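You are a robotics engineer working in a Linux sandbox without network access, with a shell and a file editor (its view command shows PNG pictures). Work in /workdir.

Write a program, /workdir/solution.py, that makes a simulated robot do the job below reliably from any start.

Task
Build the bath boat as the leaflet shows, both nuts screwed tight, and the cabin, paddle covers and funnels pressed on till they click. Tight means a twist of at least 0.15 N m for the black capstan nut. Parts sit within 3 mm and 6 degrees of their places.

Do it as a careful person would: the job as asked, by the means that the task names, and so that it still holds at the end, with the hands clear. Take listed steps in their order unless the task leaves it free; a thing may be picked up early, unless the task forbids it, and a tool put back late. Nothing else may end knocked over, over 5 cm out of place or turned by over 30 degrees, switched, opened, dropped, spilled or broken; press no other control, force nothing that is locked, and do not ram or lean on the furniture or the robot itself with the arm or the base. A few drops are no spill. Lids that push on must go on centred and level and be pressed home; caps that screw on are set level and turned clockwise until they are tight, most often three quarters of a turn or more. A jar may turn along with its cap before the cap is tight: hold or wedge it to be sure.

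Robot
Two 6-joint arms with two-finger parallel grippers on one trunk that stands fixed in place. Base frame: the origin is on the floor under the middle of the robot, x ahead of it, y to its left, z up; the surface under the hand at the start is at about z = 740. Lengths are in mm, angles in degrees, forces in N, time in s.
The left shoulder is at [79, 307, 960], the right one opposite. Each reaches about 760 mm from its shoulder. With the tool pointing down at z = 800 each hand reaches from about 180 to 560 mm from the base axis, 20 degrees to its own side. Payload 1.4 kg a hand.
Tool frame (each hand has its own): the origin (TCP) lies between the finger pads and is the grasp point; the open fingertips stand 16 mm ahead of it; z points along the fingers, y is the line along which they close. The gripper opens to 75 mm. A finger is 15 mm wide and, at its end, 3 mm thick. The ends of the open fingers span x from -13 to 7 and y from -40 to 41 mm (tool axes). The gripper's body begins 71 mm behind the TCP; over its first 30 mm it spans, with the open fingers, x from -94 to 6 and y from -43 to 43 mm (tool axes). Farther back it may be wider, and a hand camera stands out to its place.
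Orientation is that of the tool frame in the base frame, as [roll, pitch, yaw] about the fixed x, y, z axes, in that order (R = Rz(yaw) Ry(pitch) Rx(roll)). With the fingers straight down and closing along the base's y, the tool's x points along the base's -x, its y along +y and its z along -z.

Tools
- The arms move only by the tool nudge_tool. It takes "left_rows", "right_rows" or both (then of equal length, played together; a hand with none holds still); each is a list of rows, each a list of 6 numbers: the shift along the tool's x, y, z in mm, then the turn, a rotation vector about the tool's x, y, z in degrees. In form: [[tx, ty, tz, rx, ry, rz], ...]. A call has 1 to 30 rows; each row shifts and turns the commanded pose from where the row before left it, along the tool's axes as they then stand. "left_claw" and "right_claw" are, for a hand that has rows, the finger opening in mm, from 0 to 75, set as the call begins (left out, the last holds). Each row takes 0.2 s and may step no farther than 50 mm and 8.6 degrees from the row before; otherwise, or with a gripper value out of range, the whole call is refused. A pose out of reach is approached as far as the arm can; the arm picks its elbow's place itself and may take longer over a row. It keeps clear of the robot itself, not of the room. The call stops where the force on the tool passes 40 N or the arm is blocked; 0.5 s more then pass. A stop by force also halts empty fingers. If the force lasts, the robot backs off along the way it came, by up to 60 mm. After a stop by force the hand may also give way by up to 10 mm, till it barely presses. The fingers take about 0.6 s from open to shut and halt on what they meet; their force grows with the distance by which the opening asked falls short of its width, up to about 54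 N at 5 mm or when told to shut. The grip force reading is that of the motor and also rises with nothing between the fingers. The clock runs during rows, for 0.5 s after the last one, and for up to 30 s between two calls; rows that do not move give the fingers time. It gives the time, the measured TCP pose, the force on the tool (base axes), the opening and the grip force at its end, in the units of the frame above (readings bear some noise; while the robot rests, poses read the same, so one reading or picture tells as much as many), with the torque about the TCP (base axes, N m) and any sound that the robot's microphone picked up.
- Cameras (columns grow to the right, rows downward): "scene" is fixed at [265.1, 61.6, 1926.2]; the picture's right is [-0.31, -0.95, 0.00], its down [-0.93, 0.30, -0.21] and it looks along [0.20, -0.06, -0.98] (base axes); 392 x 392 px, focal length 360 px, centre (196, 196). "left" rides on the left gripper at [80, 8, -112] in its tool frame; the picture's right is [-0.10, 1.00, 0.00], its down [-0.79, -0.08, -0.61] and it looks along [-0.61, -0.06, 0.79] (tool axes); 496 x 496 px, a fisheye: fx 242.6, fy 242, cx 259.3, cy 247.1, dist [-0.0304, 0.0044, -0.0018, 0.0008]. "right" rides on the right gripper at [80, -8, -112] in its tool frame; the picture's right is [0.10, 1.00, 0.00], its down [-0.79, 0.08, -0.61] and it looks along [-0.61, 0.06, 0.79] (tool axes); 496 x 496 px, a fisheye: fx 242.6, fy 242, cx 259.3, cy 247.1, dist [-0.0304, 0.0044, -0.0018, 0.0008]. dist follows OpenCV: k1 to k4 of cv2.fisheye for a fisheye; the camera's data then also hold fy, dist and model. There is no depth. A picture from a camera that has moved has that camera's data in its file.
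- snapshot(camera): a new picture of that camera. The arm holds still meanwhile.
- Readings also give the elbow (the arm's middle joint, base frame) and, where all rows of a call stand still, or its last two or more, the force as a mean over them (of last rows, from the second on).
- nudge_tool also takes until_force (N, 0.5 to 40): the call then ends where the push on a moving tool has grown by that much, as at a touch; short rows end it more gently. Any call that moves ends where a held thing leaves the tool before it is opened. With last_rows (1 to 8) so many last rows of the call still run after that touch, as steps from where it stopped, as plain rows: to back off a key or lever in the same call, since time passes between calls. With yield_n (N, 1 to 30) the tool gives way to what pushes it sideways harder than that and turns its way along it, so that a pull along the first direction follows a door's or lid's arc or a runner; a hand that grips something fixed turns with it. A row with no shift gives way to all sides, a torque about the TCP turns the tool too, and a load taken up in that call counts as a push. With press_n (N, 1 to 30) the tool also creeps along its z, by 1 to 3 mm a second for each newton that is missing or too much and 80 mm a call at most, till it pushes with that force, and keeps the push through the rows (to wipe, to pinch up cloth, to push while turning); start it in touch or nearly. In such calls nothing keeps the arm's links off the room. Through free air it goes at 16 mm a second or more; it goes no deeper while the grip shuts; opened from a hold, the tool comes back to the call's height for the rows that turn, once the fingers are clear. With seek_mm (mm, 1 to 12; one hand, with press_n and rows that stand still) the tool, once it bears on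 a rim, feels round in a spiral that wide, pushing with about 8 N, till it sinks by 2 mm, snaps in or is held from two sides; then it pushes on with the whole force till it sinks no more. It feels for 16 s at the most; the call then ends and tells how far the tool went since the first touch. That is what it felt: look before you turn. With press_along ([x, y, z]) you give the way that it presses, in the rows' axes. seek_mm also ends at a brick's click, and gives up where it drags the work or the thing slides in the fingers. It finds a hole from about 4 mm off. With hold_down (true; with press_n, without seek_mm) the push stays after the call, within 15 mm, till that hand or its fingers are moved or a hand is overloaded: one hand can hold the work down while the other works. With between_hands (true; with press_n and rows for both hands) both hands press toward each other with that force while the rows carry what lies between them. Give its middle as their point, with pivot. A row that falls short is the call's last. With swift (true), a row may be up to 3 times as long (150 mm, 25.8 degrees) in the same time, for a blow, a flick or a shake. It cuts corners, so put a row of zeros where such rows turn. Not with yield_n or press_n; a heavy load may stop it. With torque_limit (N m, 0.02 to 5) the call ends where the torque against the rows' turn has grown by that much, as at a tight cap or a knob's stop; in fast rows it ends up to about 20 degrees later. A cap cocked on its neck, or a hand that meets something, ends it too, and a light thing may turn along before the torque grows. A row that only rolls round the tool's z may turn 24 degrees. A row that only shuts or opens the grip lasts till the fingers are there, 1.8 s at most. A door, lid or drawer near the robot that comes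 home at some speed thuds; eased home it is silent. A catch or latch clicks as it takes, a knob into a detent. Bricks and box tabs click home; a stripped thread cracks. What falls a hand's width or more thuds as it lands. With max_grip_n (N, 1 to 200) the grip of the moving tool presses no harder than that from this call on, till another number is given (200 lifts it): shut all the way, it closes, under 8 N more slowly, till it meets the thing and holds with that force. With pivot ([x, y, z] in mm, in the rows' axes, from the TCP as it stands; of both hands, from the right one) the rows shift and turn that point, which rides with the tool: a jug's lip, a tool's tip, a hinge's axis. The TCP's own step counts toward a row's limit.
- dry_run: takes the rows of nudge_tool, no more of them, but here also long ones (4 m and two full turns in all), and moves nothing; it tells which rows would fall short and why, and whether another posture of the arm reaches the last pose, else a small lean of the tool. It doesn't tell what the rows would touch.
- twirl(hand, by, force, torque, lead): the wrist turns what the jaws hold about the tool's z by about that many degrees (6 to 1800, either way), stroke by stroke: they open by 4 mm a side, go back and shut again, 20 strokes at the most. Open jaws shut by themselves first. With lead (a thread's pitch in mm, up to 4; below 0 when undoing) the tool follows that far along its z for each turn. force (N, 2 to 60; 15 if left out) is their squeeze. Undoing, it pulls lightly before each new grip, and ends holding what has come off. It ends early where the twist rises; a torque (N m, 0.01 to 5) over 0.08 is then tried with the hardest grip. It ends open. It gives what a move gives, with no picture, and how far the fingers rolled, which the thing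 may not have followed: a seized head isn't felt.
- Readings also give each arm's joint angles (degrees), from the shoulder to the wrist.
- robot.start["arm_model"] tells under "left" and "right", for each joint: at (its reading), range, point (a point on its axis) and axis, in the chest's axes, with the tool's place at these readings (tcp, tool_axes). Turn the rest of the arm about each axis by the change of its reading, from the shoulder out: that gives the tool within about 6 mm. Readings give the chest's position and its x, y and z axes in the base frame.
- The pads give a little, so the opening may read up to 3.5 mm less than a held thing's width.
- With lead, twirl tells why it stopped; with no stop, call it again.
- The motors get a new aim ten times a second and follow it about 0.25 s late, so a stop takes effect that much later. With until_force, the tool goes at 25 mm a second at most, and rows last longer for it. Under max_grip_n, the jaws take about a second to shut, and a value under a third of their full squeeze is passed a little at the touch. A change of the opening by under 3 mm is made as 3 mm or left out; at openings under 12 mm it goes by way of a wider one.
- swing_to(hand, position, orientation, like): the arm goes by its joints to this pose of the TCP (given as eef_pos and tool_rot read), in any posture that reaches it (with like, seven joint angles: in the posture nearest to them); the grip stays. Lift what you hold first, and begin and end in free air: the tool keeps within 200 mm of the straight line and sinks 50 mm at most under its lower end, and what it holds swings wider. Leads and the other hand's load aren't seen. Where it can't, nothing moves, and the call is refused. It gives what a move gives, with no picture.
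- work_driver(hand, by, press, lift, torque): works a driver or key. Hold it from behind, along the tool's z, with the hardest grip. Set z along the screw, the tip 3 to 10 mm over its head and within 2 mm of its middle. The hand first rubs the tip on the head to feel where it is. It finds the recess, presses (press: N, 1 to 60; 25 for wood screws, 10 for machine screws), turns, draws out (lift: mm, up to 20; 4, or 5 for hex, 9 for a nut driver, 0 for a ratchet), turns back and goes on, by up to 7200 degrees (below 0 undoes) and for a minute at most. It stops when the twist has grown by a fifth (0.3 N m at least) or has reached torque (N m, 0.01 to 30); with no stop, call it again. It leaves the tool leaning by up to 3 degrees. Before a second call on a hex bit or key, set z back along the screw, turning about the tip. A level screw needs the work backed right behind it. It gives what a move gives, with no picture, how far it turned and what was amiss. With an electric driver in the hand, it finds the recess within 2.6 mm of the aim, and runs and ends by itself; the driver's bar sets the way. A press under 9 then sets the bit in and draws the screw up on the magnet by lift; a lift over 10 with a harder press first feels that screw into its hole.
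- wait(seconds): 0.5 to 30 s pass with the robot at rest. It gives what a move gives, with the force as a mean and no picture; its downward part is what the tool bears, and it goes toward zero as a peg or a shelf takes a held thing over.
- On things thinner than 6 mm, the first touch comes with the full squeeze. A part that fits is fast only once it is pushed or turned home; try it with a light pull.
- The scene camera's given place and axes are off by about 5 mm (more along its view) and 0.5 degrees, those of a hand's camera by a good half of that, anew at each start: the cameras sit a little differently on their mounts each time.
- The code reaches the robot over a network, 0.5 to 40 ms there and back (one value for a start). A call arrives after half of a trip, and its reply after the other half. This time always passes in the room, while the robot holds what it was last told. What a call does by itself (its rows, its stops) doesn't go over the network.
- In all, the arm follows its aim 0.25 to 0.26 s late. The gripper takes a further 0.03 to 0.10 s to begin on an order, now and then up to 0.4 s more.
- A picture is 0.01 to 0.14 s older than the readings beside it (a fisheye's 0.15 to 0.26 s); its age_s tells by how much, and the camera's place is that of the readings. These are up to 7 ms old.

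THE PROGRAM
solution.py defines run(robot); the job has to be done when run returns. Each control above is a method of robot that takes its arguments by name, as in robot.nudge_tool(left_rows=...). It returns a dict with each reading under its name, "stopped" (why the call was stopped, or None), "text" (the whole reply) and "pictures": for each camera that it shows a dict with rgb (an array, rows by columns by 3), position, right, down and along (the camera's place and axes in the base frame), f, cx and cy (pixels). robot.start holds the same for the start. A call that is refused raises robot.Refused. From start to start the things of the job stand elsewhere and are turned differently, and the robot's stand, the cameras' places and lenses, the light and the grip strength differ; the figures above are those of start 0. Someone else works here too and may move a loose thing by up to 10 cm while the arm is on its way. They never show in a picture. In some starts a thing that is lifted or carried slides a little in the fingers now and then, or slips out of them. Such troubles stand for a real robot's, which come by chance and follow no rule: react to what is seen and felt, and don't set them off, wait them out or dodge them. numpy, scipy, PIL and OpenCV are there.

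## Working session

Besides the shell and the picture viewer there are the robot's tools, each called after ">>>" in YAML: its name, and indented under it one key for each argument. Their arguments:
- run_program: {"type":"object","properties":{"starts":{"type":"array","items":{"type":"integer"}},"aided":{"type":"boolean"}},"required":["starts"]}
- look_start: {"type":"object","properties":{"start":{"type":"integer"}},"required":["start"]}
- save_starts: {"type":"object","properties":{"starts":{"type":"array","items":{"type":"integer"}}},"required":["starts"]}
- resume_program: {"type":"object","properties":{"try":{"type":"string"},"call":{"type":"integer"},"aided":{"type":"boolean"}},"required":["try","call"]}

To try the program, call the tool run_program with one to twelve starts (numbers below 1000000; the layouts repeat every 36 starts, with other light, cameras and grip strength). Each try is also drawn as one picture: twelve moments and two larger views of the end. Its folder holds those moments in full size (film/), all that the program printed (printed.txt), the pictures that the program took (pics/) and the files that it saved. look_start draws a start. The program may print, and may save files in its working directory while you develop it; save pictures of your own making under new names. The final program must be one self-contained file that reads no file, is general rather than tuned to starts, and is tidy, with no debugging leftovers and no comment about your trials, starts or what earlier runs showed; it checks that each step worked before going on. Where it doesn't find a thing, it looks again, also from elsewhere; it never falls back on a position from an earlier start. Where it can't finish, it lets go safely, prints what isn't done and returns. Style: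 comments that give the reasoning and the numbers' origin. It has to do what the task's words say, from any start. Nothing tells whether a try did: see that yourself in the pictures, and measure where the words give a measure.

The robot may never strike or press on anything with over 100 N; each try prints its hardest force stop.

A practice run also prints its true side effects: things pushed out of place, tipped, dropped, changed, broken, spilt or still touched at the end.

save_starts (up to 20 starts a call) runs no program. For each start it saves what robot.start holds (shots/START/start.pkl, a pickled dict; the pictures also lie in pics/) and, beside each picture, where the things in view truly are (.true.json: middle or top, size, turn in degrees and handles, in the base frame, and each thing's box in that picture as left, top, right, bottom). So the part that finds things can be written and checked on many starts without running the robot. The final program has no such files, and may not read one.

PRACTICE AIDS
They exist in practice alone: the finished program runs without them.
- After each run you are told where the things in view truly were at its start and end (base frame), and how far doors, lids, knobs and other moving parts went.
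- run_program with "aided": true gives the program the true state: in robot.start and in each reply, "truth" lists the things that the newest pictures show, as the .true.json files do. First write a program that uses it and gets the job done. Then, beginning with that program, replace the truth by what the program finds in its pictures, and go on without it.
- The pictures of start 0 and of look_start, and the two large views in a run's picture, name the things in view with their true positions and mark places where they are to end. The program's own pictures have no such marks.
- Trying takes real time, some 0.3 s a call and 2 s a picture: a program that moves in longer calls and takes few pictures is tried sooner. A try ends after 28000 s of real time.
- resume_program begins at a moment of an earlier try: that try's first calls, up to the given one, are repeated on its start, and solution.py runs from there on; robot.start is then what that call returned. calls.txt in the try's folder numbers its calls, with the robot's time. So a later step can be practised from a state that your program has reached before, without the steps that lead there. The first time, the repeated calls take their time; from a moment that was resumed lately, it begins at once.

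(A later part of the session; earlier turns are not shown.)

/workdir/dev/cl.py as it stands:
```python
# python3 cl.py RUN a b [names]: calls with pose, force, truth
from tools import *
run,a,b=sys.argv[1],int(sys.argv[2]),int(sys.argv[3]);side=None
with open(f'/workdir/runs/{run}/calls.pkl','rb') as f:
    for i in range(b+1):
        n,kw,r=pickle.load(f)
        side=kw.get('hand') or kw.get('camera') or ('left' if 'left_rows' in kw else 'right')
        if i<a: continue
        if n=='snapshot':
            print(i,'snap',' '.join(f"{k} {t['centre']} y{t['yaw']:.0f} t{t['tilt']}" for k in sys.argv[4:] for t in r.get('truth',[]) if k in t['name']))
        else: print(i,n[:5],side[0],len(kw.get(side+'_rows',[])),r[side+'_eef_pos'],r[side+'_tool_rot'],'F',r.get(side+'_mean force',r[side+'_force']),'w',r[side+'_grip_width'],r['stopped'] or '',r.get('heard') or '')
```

View /workdir/tmp/m.png

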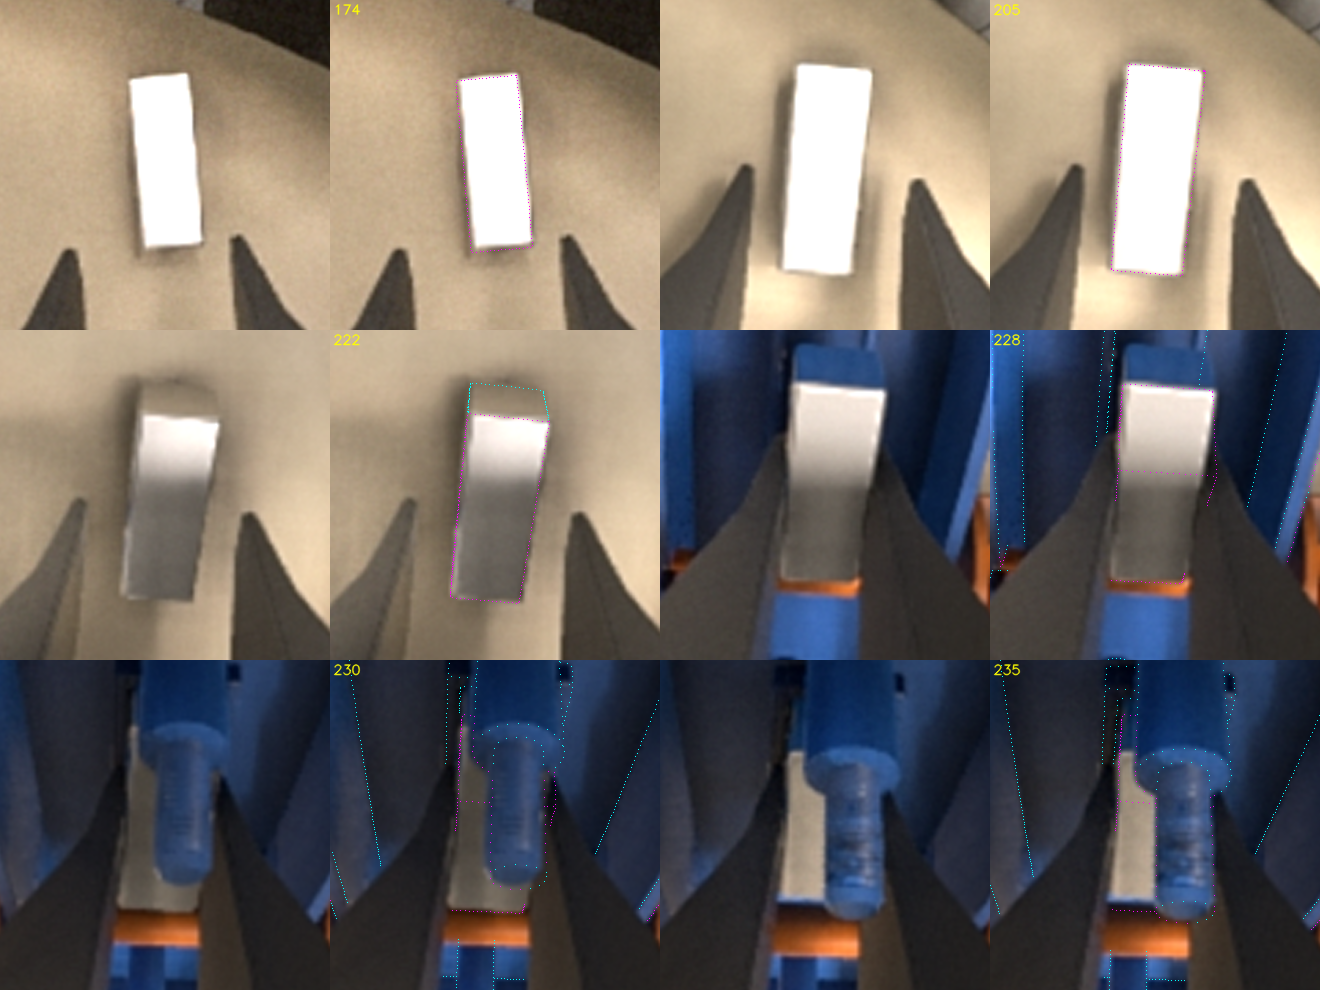

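```bash
cd /workdir/dev && export OMP_NUM_THREADS=1 && python3 lk.py 026_start0 197 199 205 215:bar 218:bar half=60 N=330 cols=4 raw=1 && python3 cl.py 026_start0 196 218 bar hull; python3 cl.py 026_start5 185 194 bar hull
```

```text
196 nudge r 8 [428.5, -246.5, 800.4] [-177.3, 11.8, -114.2] F [-0.4, 0.09, -2.72] w 17.5  
197 snap bar [425.0, -249.0, 780.0] y63 t0 hull [402.0, -3.0, 770.0] y80 t0
198 nudge r 21 [408.4, 57.9, 802.3] [-178.6, 15.6, -97.1] F [0.66, -0.04, -0.53] w 17.5  
199 snap bar [410.0, 46.0, 778.0] y80 t5 hull [402.0, -3.0, 770.0] y80 t0
200 nudge r 10 [405.3, 56.6, 785.2] [-178.4, 14.0, -97.4] F [-0.24, -0.14, 1.22] w 17.5  
201 snap bar [407.0, 43.0, 761.0] y80 t3 hull [402.0, -3.0, 770.0] y80 t0
202 nudge r 10 [409.3, 56.2, 785.2] [-176.8, 11.9, -96.2] F [0.56, 0.68, -0.66] w 17.5  
203 snap bar [412.0, 42.0, 761.0] y81 t2 hull [402.0, -3.0, 770.0] y80 t0
204 nudge r 10 [408.2, 55.4, 787.1] [-176.9, 11.0, -96.2] F [0.29, -0.06, -0.62] w 17.5  
205 snap bar [411.0, 41.0, 763.0] y81 t1 hull [402.0, -3.0, 770.0] y80 t0
206 nudge r 5 [408.4, 53.1, 783.8] [-176.9, 10.9, -96.3] F [0.3, -0.03, 0.14] w 17.5  
207 nudge r 5 [407.9, 53.5, 783.4] [-176.9, 10.9, -96.3] F [-0.63, -0.85, 2.09] w 17.5  
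208 nudge r 5 [408.3, 53.3, 783.1] [-176.9, 10.9, -96.3] F [-0.31, -0.37, 3.27] w 17.5  
209 nudge r 5 [408.7, 54.5, 781.2] [-176.8, 11.1, -96.3] F [0.06, 0.75, 4.43] w 17.5  
210 nudge r 5 [408.8, 55.1, 779.2] [-176.7, 11.3, -96.2] F [-0.88, -0.11, 4.42] w 17.5  
211 swing r 0 [409.4, 54.9, 780.6] [-176.7, 11.3, -96.2] F [0.7, 0.6, 3.2] w 17.5  
212 nudge r 2 [409.5, 54.9, 780.5] [-176.7, 11.3, -96.2] F [0.34, 0.13, 0.6] w 27.6  
213 nudge r 9 [408.9, 45.5, 828.2] [-176.6, 11.5, -96.8] F [0.39, 0.89, -0.94] w 27.6  
214 swing r 0 [408.8, 44.7, 828.9] [-176.7, 11.3, -96.9] F [-1.5, 0.2, -0.9] w 27.6  
215 snap bar [410.0, 41.0, 757.0] y81 t7 hull [403.0, -3.0, 770.0] y80 t0
216 nudge r 23 [294.8, -348.1, 1051.7] [179.8, 13.3, 168.6] F [1.23, -0.26, 1.43] w 27.6  
217 nudge l 21 [439.0, 87.6, 831.3] [-177.5, -15.7, -128.0] F [-0.67, 0.45, 0.51] w 74.9  
218 snap bar [410.0, 41.0, 757.0] y81 t7 hull [403.0, -3.0, 770.0] y80 t0
185 snap bar [400.0, -53.0, 772.0] y90 t9 hull [400.0, 3.0, 770.0] y-90 t0
186 nudge r 5 [400.0, -53.2, 777.7] [-179.4, -0.8, -89.8] F [1.02, 0.97, 1.97] w 17.8  
187 nudge r 5 [400.2, -53.4, 777.5] [-179.4, -0.8, -89.8] F [0.49, 0.3, 3.75] w 17.8  
188 nudge r 5 [400.1, -53.1, 777.3] [-179.4, -0.9, -89.8] F [0.38, 0.83, 5.39] w 17.8  
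189 nudge r 5 [400.1, -52.9, 777.1] [-179.3, -0.9, -89.7] F [-0.5, 0.95, 8.54] w 17.8  
190 swing r 0 [399.8, -53.4, 778.0] [-179.4, -1.0, -89.7] F [0.4, -0.3, -1.3] w 17.8  
191 nudge r 2 [399.9, -53.3, 777.9] [-179.4, -1.0, -89.7] F [-0.66, -0.65, -0.16] w 27.7  
192 nudge r 8 [399.4, -52.6, 826.4] [-179.4, -1.0, -89.8] F [0.21, -0.29, -0.98] w 27.7  
193 swing r 0 [399.6, -52.4, 826.3] [-179.4, -0.9, -89.8] F [0.4, -0.3, -1.6] w 27.7  
194 snap bar [400.0, -52.0, 757.0] y89 t8 hull [400.0, 3.0, 770.0] y-90 t0
```

View /workdir/tmp/m.png

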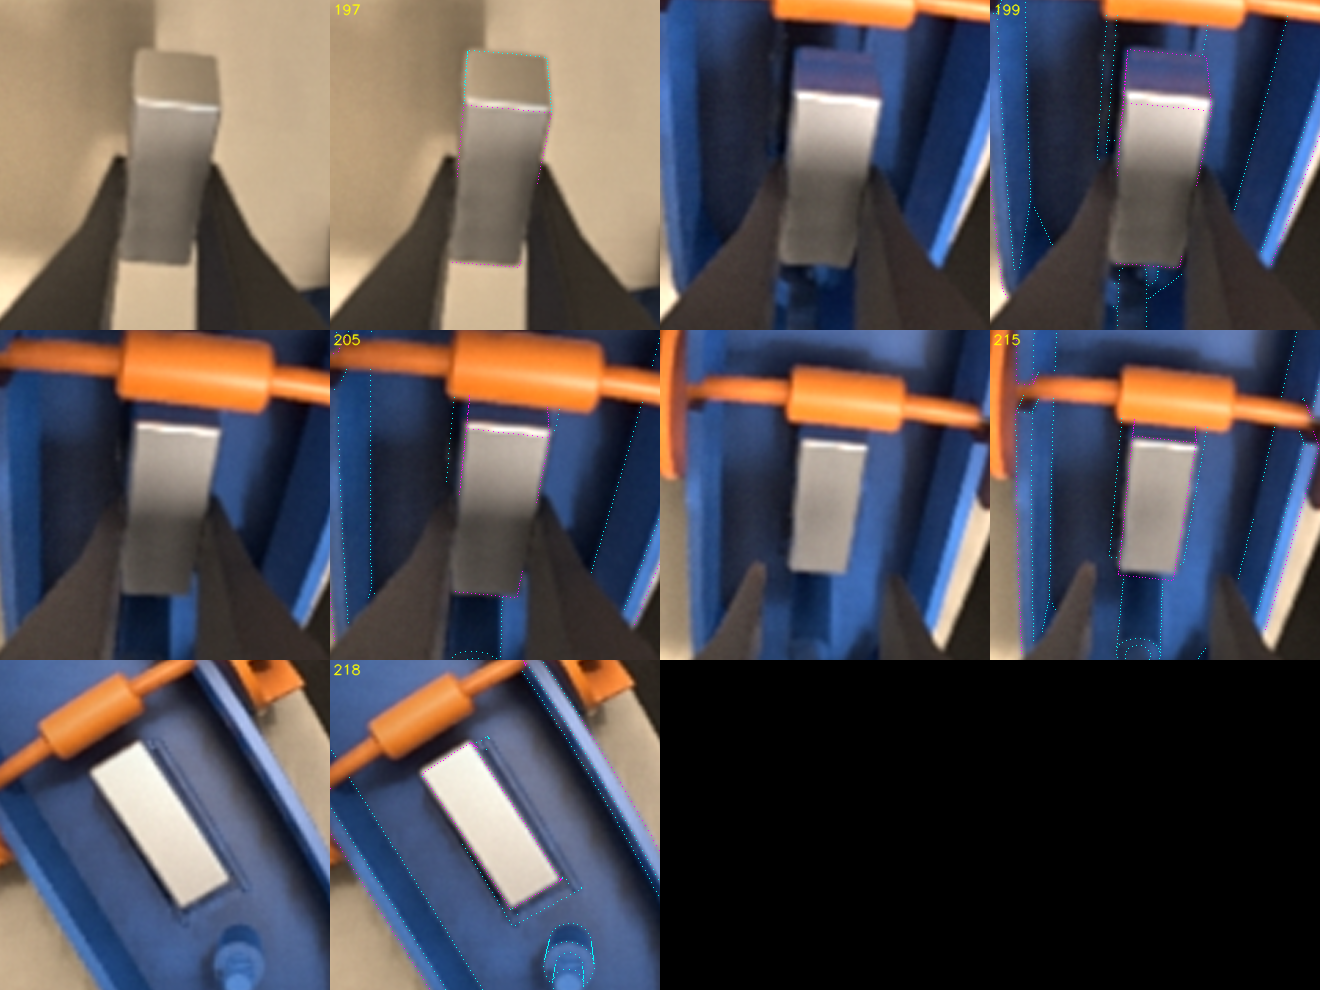

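```bash
cd /workdir && sed -n '/== 5 deck/,/== 6/p' runs/026_start2/log.txt | cut -c1-130 | head -48; echo; sed -n '/== 5 deck/,/== 6/p' runs/026_start7/log.txt | cut -c1-130 | head -24; echo;  sed -n '/== 5 deck/,/== 6/p' runs/026_start5/log.txt | cut -c1-130 | head -50; echo;  sed -n '/== 5 deck/,/== 6/p' runs/026_start0/log.txt | cut -c1-130 | head -50
```

```text
== 5 deck call 232
 pick deck left at [504.  33.] lean 20 w 30.0 skew 0 cost 1.9 call 232
  #235 see deck 0.89/0.77/707
  #237 see deck 0.86/0.68/745
  #243 see deck 0.84/0.56/713
  held: span 30.6 pinch [ 0.2 -0.  11. ] planned [ 0.  0. 11.] turned [ 0.  -0.1  0.1]
 insert deck lean 20 call 243
  #245 see deck 0.85/0.61/633 hull! 0.00/0.00/0
  #247 see deck 0.84/0.57/648 hull! 0.00/0.00/0
  SETBACK the boat is not where it was
 find hull call 249
  found at [386.  -5. 770.] up [0. 0. 1.] call 256
 insert deck lean 20 call 256
  #260 see deck 0.83/0.64/655 hull! 0.00/0.00/0
  #262 see deck 0.84/0.58/681 hull! 0.00/0.00/0
  SETBACK the boat is not where it was
 find hull call 264
  found at [386.  -5. 770.] up [0. 0. 1.] call 271
 put deck at [ 256. -148.] lean 20 call 271
  #274 see deck 0.82/0.74/678
  #280 see deck 0.88/0.66/699
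 pick deck right at [ 254. -148.] lean 0 w 30.0 skew 0 cost 1.1 call 280
  #283 see deck 0.88/0.77/770
  #285 see deck 0.89/0.78/631
  #289 see deck 0.80/0.40/652
  held: span 30.6 pinch [-0.2  0.   8.6] planned [ 0.  0. 11.] turned [-0.4 -0.2  0.1]
 insert deck lean 0 call 289
  #291 see deck 0.87/0.77/561 hull! 0.61/0.46/5
  #293 see deck 0.84/0.75/635 hull 0.89/0.29/206
  #295 see deck 0.84/0.77/550 hull! 0.00/0.00/0
   hover [0. 0.] [ 0.7 -1.1  1.6] [ 0.8  0.  -0.4] [ 0.  -0.2 -0.1]
  #297 see deck 0.85/0.77/568 hull! 0.02/0.30/2
   hover [0. 0.] [-0.7  1.3  2.7] [0.  0.  0.2] [ 0.5  0.2 -0. ]
  #299 see deck 0.85/0.76/594 hull! 0.00/0.00/0
   hover [0. 0.] [-0.8  1.   2.5] [0.  0.3 0. ] [ 0.8  0.2 -0.2]
   down [-0.5  0.6  1.5] [0.6 1.2 4.4]
  #302 see deck 0.83/0.75/566 hull! 0.00/0.00/0
   hover [0. 0.] [-0.6 -0.6  0.8] [ 0.1  0.  -0.1] [ 0.8  0.2 -0.1]
   down [-0.5 -1.1  0.4] [-1.4 -1.6  1.9]
  #305 see deck 0.83/0.74/546 hull! 0.00/0.00/0
   hover [0. 0.] [-0.3  0.2  2.6] [0.1 0.1 0.2] [ 0.4 -0.1 -0.3]
   down [-0.4 -0.6  0.7] [-0.3 -0.3  2.3]
  #308 see deck 0.86/0.78/529 hull! 0.00/0.00/0
   hover [0.2 0. ] [0.5 0.1 2.1] [ 0.2 -0.  -0.1] [ 0.6 -0.1 -0.2]
   down [-0.  -0.7  0.5] [0.7 0.8 2.2]
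  #311 see deck 0.85/0.77/539 hull! 0.17/0.06/3
   hover [ 0.2 -0.5] [ 0.5 -0.4  3.6] [ 0.  -0.  -0.1] [ 0.3 -0.2  0.2]
   down [ 0.9 -0.5  1.1] [0.7 1.1 3.7]

== 5 deck call 216
 pick deck right at [604.  -3.] lean 30 w 35.8 skew 0 cost 14.3 call 216
  #218 see deck 0.91/0.75/831
  #220 see deck 0.91/0.71/853
  #224 see deck 0.78/0.67/896
  held: span 34.9 pinch [ 0.6 -0.1 12.7] planned [ 0.   0.  13.5] turned [0.1 0.4 0.4]
 put deck at [568.   8.] lean 30 call 224
  #226 see deck 0.77/0.64/891
  #232 see deck 0.91/0.75/821
 pick deck left at [571.   9.] lean 30 w 30.0 skew 0 cost 6.5 call 232
  #235 see deck 0.87/0.66/592
  #239 see deck 0.85/0.69/573
  #245 see deck 0.91/0.70/629
  held: span 30.6 pinch [ 0.8 -0.1 12.4] planned [-0.  0. 11.] turned [ 0.1 -0.   0. ]
 put deck at [496. 344.] lean 30 call 245
  #249 see deck 0.90/0.71/617
  #259 see deck! 0.26/0.02/557
 find deck call 259
  SETBACK the deck is nowhere to be seen
 find deck call 290
  SETBACK the deck is nowhere to be seen
 find deck call 322
  SETBACK the deck is nowhere to be seen
 find deck call 354

== 5 deck call 335
 pick deck left at [538.  34.] lean 30 w 30.0 skew 0 cost 4.4 call 335
  #338 see deck 0.84/0.69/782
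  #341 see deck 0.83/0.58/686
  #347 see deck 0.81/0.55/713
  held: span 30.4 pinch [-0.6 -0.  12.6] planned [-0.   0.  13.5] turned [-0.3  0.2 -0.1]
 insert deck lean 30 call 347
  #349 see deck 0.80/0.58/677 hull! 0.00/0.00/0
  #351 see deck 0.80/0.64/691 hull! 0.00/0.00/0
  SETBACK the boat is not where it was
 find hull call 353
  found at [400.  -0. 770.] up [0. 0. 1.] call 360
 insert deck lean 30 call 360
  #364 see deck 0.82/0.62/685 hull! 0.00/0.00/0
  #366 see deck 0.78/0.70/695 hull! 0.00/0.00/0
  SETBACK the boat is not where it was
 find hull call 368
  found at [399.   1. 770.] up [0. 0. 1.] call 375
 put deck at [424. 368.] lean 30 call 375
  #378 see deck 0.85/0.66/700
  #386 see deck 0.89/0.76/672
 pick deck left at [425. 367.] lean 0 w 30.0 skew 0 cost 1.0 call 386
  #388 see deck 0.88/0.80/834
  #390 see deck 0.90/0.72/604
  #394 see deck 0.84/0.52/679
  held: span 30.4 pinch [-0.7  0.  10.7] planned [ 0.  0. 11.] turned [ 0.2 -0.3  0.3]
 insert deck lean 0 call 394
  #397 see deck 0.81/0.69/592 hull! 0.00/0.00/0
  #399 see deck 0.82/0.72/631 hull 0.78/0.60/297
  #401 see deck 0.78/0.73/596 hull! 0.00/0.00/0
   hover [0. 0.] [-0.8  0.1  2.8] [-1.   0.1 -0.2] [-2.   1.5  0.8]
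   down [-0.7 -0.1  2.2] [ 1.5 -2.4  7. ]
  #404 see deck 0.76/0.71/627 hull! 0.41/0.43/6
   hover [0. 0.] [-1.7 -1.9  1.3] [ 0.6 -0.1 -0.1] [ 0.2 -0.6 -0.3]
  #406 see deck 0.77/0.71/609 hull! 0.00/0.00/0
   hover [0. 0.] [-0.2  0.5  1. ] [0.3 0.2 0. ] [ 1.2 -1.1  1.5]
   down [ 0.2 -0.2 -4.2] [ 0.4 -0.5 -0.2]
   home [ 0.5  0.1 17. ] [ 2.6 -3.1  8. ]
  #413 see hull 0.85/0.66/53 deck 0.87/0.74/684
   misfit [-0.1  0.   0.5  0.1  0.5  0.3]
  TRUE deck [-1.  -0.7  0.9] yaw 0.0 tilt 0 hull [399.0, 1.0, 770.0] -91.0
   cpu 7
== 6 first nut call 413

== 5 deck call 218
 pick deck right at [ 648. -199.] lean 30 w 35.8 skew 0 cost 8.8 call 218
  #221 see deck 0.91/0.76/792
  #223 see deck 0.90/0.79/858
  #228 see deck 0.79/0.65/882
  held: span 35.0 pinch [ 2.2 -0.1 14. ] planned [ 0.   0.  13.5] turned [-0.   0.4  0.1]
 put deck at [ 568. -268.] lean 30 call 228
  #230 see deck 0.74/0.55/882
  #237 see deck 0.92/0.77/775
 pick deck right at [ 568. -269.] lean 0 w 30.0 skew 0 cost 1.1 call 237
  #239 see deck 0.89/0.79/779
  #242 see deck 0.92/0.76/578
  #247 see deck 0.85/0.50/641
  held: span 30.4 pinch [ 0.1 -0.1  9.4] planned [ 0.  0. 11.] turned [-0.1  0.  -0.2]
 insert deck lean 0 call 247
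  #250 see deck 0.82/0.73/569 hull! 0.00/0.00/0
  #252 see deck 0.83/0.63/689 hull 0.78/0.66/341
  #254 see deck 0.84/0.72/639 hull! 0.00/0.00/0
   hover [0. 0.] [-0.8 -1.6 -6.1] [-0.   0.4  0. ] [ 1.2  0.8 -0.6]
  #256 see deck 0.85/0.74/600 hull! 0.55/0.49/3
   hover [0. 0.] [-0.2  1.1  7.9] [-0.1 -0.2  0.1] [ 0.8  0.9 -0.3]
   down [-0.  -0.1 -4.9] [-0.3 -0.2 -0.6]
   home [ 0.5 -0.2  4.6] [ 0.6  0.4 -0.2]
   home [ 0.5 -0.3  0.9] [0.7 1.  2.3]
  SETBACK out of reach
  #264 see hull 0.87/0.77/143 deck 0.73/0.59/263
   misfit [ 0.1  0.2 -0.3  0.4  0.8 -0.2]
  TRUE deck [ 0.3 -0.   0.9] yaw 0.0 tilt 0 hull [402.0, -3.0, 770.0] 80.0
   cpu 4
== 6 first nut call 264
```

```bash
cd /workdir/dev && export OMP_NUM_THREADS=1 && python3 lk.py 026_start2 245 247 291 293 299 half=250 N=430 cols=3 && python3 cl.py 026_start7 243 259 deck hull roof; python3 cl.py 026_start0 250 264 deck hull; sed -n '/== 5 deck/,/== 6/p' ../runs/026_start2/log.txt | grep 'hover\|down' | cut -c1-100 | sed -n 12,50p
```

```text
243 nudge l 2 [567.7, 20.0, 765.2] [178.8, -31.3, -90.6] F [-1.24, -0.05, 0.61] w 30.6  
244 nudge l 9 [564.0, 21.2, 787.6] [176.7, -30.8, -89.5] F [-0.06, -0.07, -1.87] w 30.6  
245 snap deck [562.0, 21.0, 773.0] y90 t2 hull [384.0, -12.0, 770.0] y-84 t0 roof [611.0, 332.0, 748.0] y-176 t0
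246 nudge l 30 [509.5, 178.8, 863.3] [-178.8, -0.9, -178.8] F [4.1, -0.9, -1.0] w 30.6  
247 nudge l 30 [486.3, 335.8, 837.2] [179.6, -25.9, 97.3] F [0.7, -2.1, -0.6] w 30.6  
248 nudge l 8 [491.6, 345.6, 783.3] [-177.4, -28.0, 88.4] F [0.15, -0.37, -0.26] w 30.6  
249 snap deck [491.0, 341.0, 774.0] y-89 t1 hull [326.0, 22.0, 770.0] y-73 t0 roof [611.0, 332.0, 748.0] y-176 t0
250 nudge l 4 [487.2, 350.1, 761.7] [-176.4, -29.0, 87.9] F [0.05, -0.31, 0.17] w 30.6  
251 nudge l 3 [487.6, 347.3, 762.3] [-176.4, -29.1, 87.5] F [0.27, 0.37, -1.2] w 30.6  
252 nudge l 3 [488.2, 347.6, 763.0] [-176.6, -29.4, 87.5] F [1.23, -0.26, -1.78] w 30.6  
253 nudge l 3 [487.4, 351.1, 762.8] [-176.7, -29.4, 87.8] F [1.17, -0.31, -1.7] w 30.6  
254 nudge l 3 [491.9, 348.0, 767.1] [-177.1, -29.6, 87.6] F [-0.71, 0.25, -1.24] w 30.6  
255 nudge l 9 [491.5, 346.3, 760.4] [-177.2, -29.1, 87.6] F [0.44, -0.07, 2.96] w 30.6  
256 nudge l 2 [491.5, 346.1, 760.2] [-177.2, -29.1, 87.6] F [0.55, -0.03, 1.66] w 43.4  
257 nudge l 9 [489.6, 320.6, 799.0] [-176.4, -28.6, 87.3] F [-0.44, 0.17, -2.27] w 43.4  
258 swing l 0 [489.6, 320.7, 799.0] [-176.4, -28.6, 87.3] F [-0.2, -0.1, -1.1] w 43.4  
259 snap deck [489.0, 319.0, 788.0] y-90 t1 hull [326.0, 22.0, 770.0] y-73 t0 roof [611.0, 332.0, 748.0] y-176 t0
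250 snap deck [406.0, 11.0, 819.0] y79 t1 hull [403.0, -3.0, 770.0] y80 t0
251 nudge r 16 [387.9, 30.5, 824.7] [177.6, -3.7, -97.4] F [2.5, 2.02, 6.92] w 30.4  
252 snap deck [392.0, 25.0, 812.0] y79 t2 hull [403.0, -3.0, 770.0] y80 t0
253 nudge r 11 [400.0, 17.4, 819.0] [179.8, -4.0, -97.1] F [1.25, 0.81, -0.58] w 30.4  
254 snap deck [404.0, 13.0, 805.0] y80 t0 hull [402.0, -4.0, 770.0] y80 t0
255 nudge r 10 [400.4, 19.9, 833.1] [-179.6, -4.0, -97.1] F [0.75, 0.87, -0.26] w 30.4  
256 snap deck [404.0, 15.0, 819.0] y80 t0 hull [402.0, -4.0, 770.0] y80 t0
257 nudge r 5 [400.8, 18.7, 820.3] [-179.5, -4.3, -97.2] F [-0.27, -0.23, -0.59] w 30.4  
258 nudge r 5 [401.3, 18.8, 809.5] [-179.4, -4.3, -97.2] F [0.59, 0.38, -0.17] w 30.4  
259 nudge r 5 [401.2, 18.8, 804.9] [-179.4, -4.3, -97.2] F [0.72, 0.99, 2.34] w 30.4  
260 nudge r 2 [401.6, 18.6, 804.4] [-179.4, -4.2, -97.3] F [0.84, 0.82, 1.58] w 40.6  
261 swing r 0 [402.2, 17.7, 805.4] [-179.3, -4.3, -97.4] F [1.1, 3.1, -0.5] w 40.6  
262 nudge r 2 [400.7, 17.2, 806.3] [-179.4, -4.7, -97.3] F [-0.84, -0.52, 1.9] w 52.5  
263 nudge r 6 [403.9, 19.7, 843.2] [-178.8, -4.0, -97.3] F [-2.63, -2.85, -0.39] w 52.5  
264 snap deck [405.0, 14.0, 791.0] y80 t0 hull [402.0, -3.0, 770.0] y80 t0
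   down [ 0.9 -0.5  1.1] [0.7 1.1 3.7]
   hover [0.  0.5] [-0.9 -0.2  2.3] [-0.1  0.2 -0. ] [ 0.5 -0.2 -0.3]
   down [0.4 0.8 0.6] [ 0.  -0.1  2.4]
   hover [0.2 0.8] [0.4 1.3 2.3] [0.2 0.1 0.2] [ 0.4 -0.  -0.2]
   down [0.2 0.6 1.5] [0.9 1.2 4.1]
   hover [0.  0.5] [ 0.1 -0.2  2.5] [0.2 0.  0.2] [0.8 0.4 0. ]
   down [ 0.2 -0.9  1.5] [0.6 0.9 4.4]
   hover [0.  0.5] [ 0.6 -0.5  0.4] [-0.1  0.1 -0. ] [-0.4 -0.7 -0.2]
   down [ 1.  -0.4  1. ] [1.  0.7 2.8]
   hover [0.  0.8] [0.9 0.  3.2] [ 0.2 -0.1 -0.1] [-0.4 -0.6 -0.4]
   down [ 0.4 -0.7  0.7] [-0.2 -0.2  2.5]
   hover [0.  0.8] [0.9 0.7 4.8] [ 0.3 -0.1 -0. ] [-0.2 -0.2 -0. ]
   down [ 0.7 -0.1  1. ] [-0.6 -0.8  3. ]
   hover [-0.2  0.8] [0.2 1.3 3.3] [ 0.1 -0.2 -0. ] [0.3 0.2 0. ]
   down [-0.1  0.7  0.6] [ 0.2 -0.6  2.2]
   hover [ 0.  -1.2] [ 0.3 -0.6  2.5] [ 0.4 -0.2 -0.1] [ 0.1 -0.2 -0.3]
   down [-0.1 -1.3  1. ] [0.3 0.8 2.9]
   hover [-0.5  0.5] [-0.7  0.8  2.6] [0.  0.1 0.1] [-0.  -0.3 -0.1]
   down [-0.6  0.4  0.7] [-0.3 -0.4  2.4]
   hover [-0.2 -1.2] [-0.1 -0.7  2.8] [ 0.2 -0.   0.1] [ 0.5  0.3 -0.2]
   down [-0.5 -1.6  0.5] [-0.1 -0.7  1.7]
   hover [-1.5  0. ] [-2.3 -1.   1.4] [-0.1  0.2  0. ] [-1.  -1.1 -0.6]
   hover [-1.5  0. ] [-0.5  1.2  5.2] [ 0.5 -0.1 -0.2] [ 0.2  0.2 -0.1]
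   hover [-1.5  0. ] [-0.5 -0.4  4. ] [-0.  -0.3 -0. ] [ 0.2 -0.1 -0.2]
   down [0.8 0.5 0.4] [-0.2 -0.3  1.3]
   hover [-0.2 -1.5] [-0.6 -0.8  2.8] [-0.1  0.   0.1] [ 0.2  0.  -0.2]
   down [ 0.2 -0.5  1. ] [0.4 0.1 2.8]
   hover [-1.5  0.2] [-1.2  0.6  3.4] [ 0.2 -0.1  0.1] [ 0.4  0.1 -0.2]
   down [-1.3 -0.   0.9] [-0.1 -0.2  2.5]
   hover [ 0.8 -1.5] [ 1.4 -1.4  3.3] [ 0.5 -0.2  0.1] [ 0.1 -0.  -0.3]
   down [ 1.6 -1.6  1.5] [0.  0.1 4.2]
   hover [ 0.  -1.8] [ 0.5 -2.1  2.1] [0.  0.2 0. ] [ 0.6  0.3 -0.2]
   down [ 2.  -1.   0.4] [ 0.1 -0.3  1.3]
   hover [1.8 0. ] [ 1.9 -0.3  2.2] [-0.1  0.1 -0.3] [0.1 0.3 0. ]
   down [3.2 0.5 0.4] [0.2 0.3 1.8]
```

View /workdir/tmp/m.png

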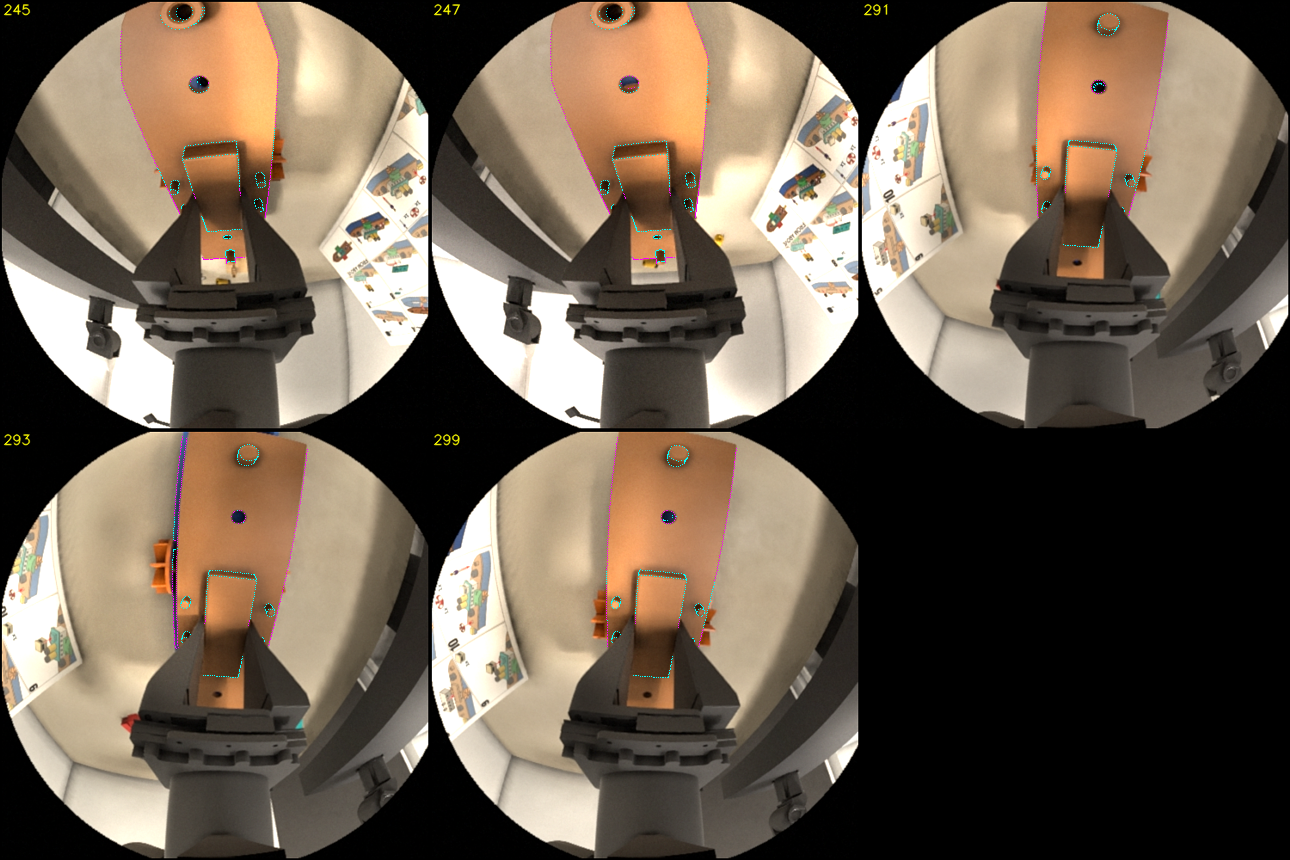

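```bash
cd /workdir && cat > dev/pk.py <<'E'
# peck statistics of runs
import sys,glob,re
for d in sorted(glob.glob(f'/workdir/runs/{sys.argv[1]}*')):
    o=[];cur=None
    for l in open(d+'/log.txt'):
        if l.startswith(' insert'): cur=[l.split(' lean')[0].split()[-1][:4]+l.split('lean ')[1].split()[0],0,0];o.append(cur)
        if l.startswith('   hover'): cur[1]+=1
        if l.startswith('   down'): cur[2]+=1
    print(d[-7:],' '.join(f'{a}:{b}/{c}' for a,b,c in o))
E
python3 dev/pk.py 026; sed -n '/== 9 green/,/== 10/p' runs/026_start0/log.txt | cut -c1-130 | sed -n '/insert/,$p' | head -30; sed -n '/== 9 green/,/== 10/p' runs/026_start0/log.txt | cut -c1-130 | tail -32; grep -B2 'nut is not\|cabin is not\|cover is not' runs/026_start*/log.txt | cut -c15-150
```

```text
_start0 rudd39:1/1 whee9:5/1 bar13:3/1 deck0:2/1 nut21:17/10 nut0:3/1 cabi49:2/1 cove12:25/11 cove15:23/12 cove21:1/1 roof41:2/1 funn50:5/4 funn50:6/6 whee9:3/1 ring20:1/1 mast30:1/1
_start1 rudd40:2/1 whee0:3/1 bar0:25/6
_start2 rudd41:2/1 whee0:1/1 bar1:3/1 deck20:0/0 deck20:0/0 deck0:25/21 deck5:0/0 deck5:0/0 deck30:0/0 deck30:0/0 nut21:1/1 nut4:4/2
_start3 rudd38:1/1 whee15:25/0
_start5 rudd39:1/1 whee0:1/1 bar9:2/1 deck30:0/0 deck30:0/0 deck0:3/2 nut2:3/1 nut6:5/3 cabi1:2/1 cove20:3/1 cove12:14/6 roof0:2/1 funn50:9/4 funn49:3/2 whee9:2/1 ring0:1/1 mast2:3/1
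_start7 rudd40:3/1 whee10:10/1 bar1:2/1 deck21:0/0 nut1:4/3 nut4:1/1
 insert green cover lean 12 call 620
  #623 see cover 0.81/0.69/259 deck 0.76/0.57/709 hull! 0.38/0.48/43
  #625 see cover 0.87/0.82/138 deck 0.81/0.65/752 hull 0.79/0.46/182
   hover [0. 0.] [-1.2 -1.1  4.2] [-0.1 -0.6  0. ] [ 0.1 -0.1  0.2]
  #627 see cover 0.89/0.86/135 deck 0.82/0.63/739 hull 0.72/0.44/128
   hover [0. 0.] [-1.1  1.   1.6] [-0.   0.1  0. ] [-0.7  0.7  0.3]
  #629 see cover 0.85/0.75/146 deck 0.80/0.58/740 hull! 0.31/0.33/48
   hover [0. 0.] [ 2.1 -0.5  3.7] [-0.1 -0.2 -0.1] [-0.  -0.1  0.6]
  #631 see cover 0.88/0.85/136 deck 0.81/0.65/711 hull 0.44/0.45/50
   hover [0. 0.] [-0.7  0.5  1.2] [ 0.1  0.2 -0.2] [-0.5  0.1  0.6]
   down [-0.4 -0.2 -1.2] [-1.4  0.7  3. ]
  #634 see cover 0.87/0.81/142 deck 0.81/0.62/732 hull 0.40/0.42/48
   hover [0. 0.] [-0.2  0.4  3. ] [0.  0.  0.1] [ 0.6 -0.8  0.5]
   down [0.3 0.2 3. ] [ 0.  -1.2  4.7]
  #637 see cover 0.88/0.86/138 deck 0.80/0.59/702 hull 0.46/0.44/54
   hover [ 0.2 -0.2] [-0.9  0.5  1.8] [-0.   0.1 -0.2] [ 0.2 -0.6  0.4]
  #639 see cover 0.86/0.79/148 deck 0.80/0.55/738 hull! 0.33/0.34/46
   hover [ 0.2 -0.2] [ 1.1 -1.   3.4] [ 0.  -0.1  0.1] [-0.5  0.2  0.5]
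   down [ 1.9 -1.8  4.9] [ 1.1 -0.4  7.2]
  #642 see cover 0.87/0.84/145 deck 0.81/0.65/722 hull! 0.34/0.33/44
   hover [ 0.  -0.2] [ 0.3 -0.1  2.6] [ 0.2  0.1 -0. ] [ 0.1 -1.   2. ]
   down [-0.  -0.2  4.3] [ 0.7 -1.6  6.5]
  #645 see cover 0.85/0.80/148 deck 0.80/0.57/713 hull! 0.35/0.38/45
   hover [-0.2 -0.5] [ 1.3 -2.7  4.3] [-0.3 -0.3  0.2] [ 0.1 -0.5  0.6]
  #647 see cover 0.88/0.84/141 deck 0.81/0.66/734 hull 0.43/0.45/52
   hover [-0.2 -0.5] [-1.1 -1.6  1.8] [0.2 0.3 0.2] [-1.2  0.8 -0.1]
  #649 see cover 0.88/0.84/150 deck 0.81/0.67/707 hull 0.39/0.41/51
   hover [-0.2 -0.5] [ 0.3 -2.2  4. ] [-0.1 -0.2  0. ] [ 0.2 -0.1  0.4]
  #651 see cover 0.86/0.82/151 deck 0.82/0.68/710 hull 0.40/0.43/47
   hover [-0.2 -0.5] [ 0.1 -0.9  4.1] [ 0.  -0.1 -0.1] [-0.5  0.1  0.5]
   down [ 0.  -0.6  3.8] [-0.7  0.1  5.1]
  #729 see cover 0.90/0.89/140 deck 0.81/0.66/762 hull 0.85/0.47/226
   hover [0.2 1. ] [ 0.3 -0.8  3.7] [-0.2 -0.2  0.1] [ 0.3 -0.6  0.8]
  #731 see cover 0.90/0.88/137 deck 0.80/0.64/753 hull 0.84/0.47/235
   hover [0.2 1. ] [-0.3 -0.6  2.8] [-0.2 -0.1  0.1] [0.  0.  0.8]
  #733 see cover 0.87/0.81/144 deck 0.82/0.70/753 hull 0.81/0.48/209
   hover [0.2 1. ] [1.4 1.8 4.5] [0.2 0.  0.1] [-0.4  0.4  0.4]
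  #735 see cover 0.87/0.81/147 deck 0.80/0.68/772 hull 0.83/0.47/212
   hover [0.2 1. ] [ 1.2 -0.5  4.8] [-0.1 -0.1 -0.2] [ 0.  -0.2  0.7]
  #737 see cover 0.85/0.77/147 deck 0.81/0.63/726 hull 0.79/0.46/192
   hover [0.2 1. ] [1.7 0.5 4.9] [ 0.1  0.1 -0. ] [ 0.4 -0.3  0.6]
  #739 see cover 0.90/0.89/137 deck 0.81/0.67/762 hull 0.82/0.46/227
   hover [0.2 1. ] [0.3 1.5 3. ] [0.  0.  0.1] [ 0.4 -0.9  1.4]
   down [0.2 1.6 5.1] [ 0.1 -0.7  7. ]
  #742 see cover 0.89/0.86/142 deck 0.81/0.66/766 hull 0.82/0.46/221
   hover [0.8 0. ] [ 0.8 -0.6  3.8] [ 0.  -0.2  0.1] [-0.1 -0.1  0.8]
   down [ 0.1 -0.8  4.6] [ 0.  -0.5  5.8]
  #745 see cover 0.89/0.88/134 deck 0.81/0.60/768 hull 0.85/0.47/241
   hover [-1.2 -0.2] [-1.8  0.3  1.8] [0.2 0.3 0.1] [ 0.9 -1.9  0.9]
   down [-1.6 -0.4 -3.3] [0.1 0.1 0.6]
   home [-1.4 -0.1  5.6] [ 0.8 -0.9  6.1]
   home [-1.4 -0.7  5.9] [ 0.7 -1.1  7.9]
  #753 see deck 0.82/0.72/669 hull 0.88/0.63/265 cover 0.83/0.64/124
   misfit [-0.1 -0.6  2.   0.1  1.2 -0.5]
  #755 see deck 0.91/0.84/560 hull! 0.00/0.00/0 cover 0.84/0.75/203
  #758 see deck 0.93/0.77/517 hull! 0.00/0.00/0 cover 0.82/0.72/159
   pushed left 10 [ 3.1 -1.6 -0.2] [-1.2  1.  14.7]
  #762 {'heard': 'snap'}
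   pushed left 18 [ 2.2 -0.8 -2. ] [-1.8  1.2 20.9]
  TRUE green cover [-0.3 -0.1  0.5] yaw -1.0 tilt 0 hull [403.0, -3.0, 770.0] 82.0
   cpu 15
== 10 red cover call 765
0/log.txt-  #267 see nut 0.56/0.54/146
0/log.txt-  #273 see nut! 0.34/0.24/180
0/log.txt:  SETBACK the first nut is not where it was

2/log.txt-  #451 see nut 0.45/0.41/146
2/log.txt-  #453 see nut! 0.34/0.30/166
2/log.txt:  SETBACK the first nut is not where it was

2/log.txt-  #462 see nut 0.46/0.39/147
2/log.txt-  #464 see nut! 0.37/0.32/165
2/log.txt:  SETBACK the first nut is not where it was

2/log.txt-  #473 see nut 0.39/0.29/150
2/log.txt-  #475 see nut! 0.25/0.19/168
2/log.txt:  SETBACK the first nut is not where it was

2/log.txt-  #683 see hull 0.83/0.79/650 nut! 0.27/0.19/134
2/log.txt-  #685 see hull 0.84/0.63/495 nut! 0.21/0.13/145
2/log.txt:  SETBACK the second nut is not on the boat

5/log.txt-  #64 see cabin 0.58/0.20/809
5/log.txt-  #66 see cabin! 0.56/0.15/969
5/log.txt:  SETBACK the cabin is not where it was

5/log.txt- pick green cover left at [356. 452.] lean 10 w 56.0 skew 0 cost 8.0 call 711
5/log.txt-  #713 see cover! 0.04/0.04/275
5/log.txt:  SETBACK the green cover is not where it was
```

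```bash
cd /workdir/dev && export OMP_NUM_THREADS=1 && python3 lk.py 026_start2 453 475 683:second 685:second half=45 N=330 cols=4 raw=1 && cp ../tmp/m.png ../tmp/m1.png && python3 lk.py 026_start0 273 half=45 N=330 cols=4 raw=1 && cp ../tmp/m.png ../tmp/m2.png && python3 lk.py 026_start5 66 half=120 N=330 cols=4 raw=1 && python3 -c "
import cv2,numpy as np
a,b,c=[cv2.imread(f'../tmp/{n}.png') for n in('m1','m2','m')];cv2.imwrite('../tmp/m.png',np.vstack([a,np.hstack([b,c])]))"
```

```text
(no output)
```

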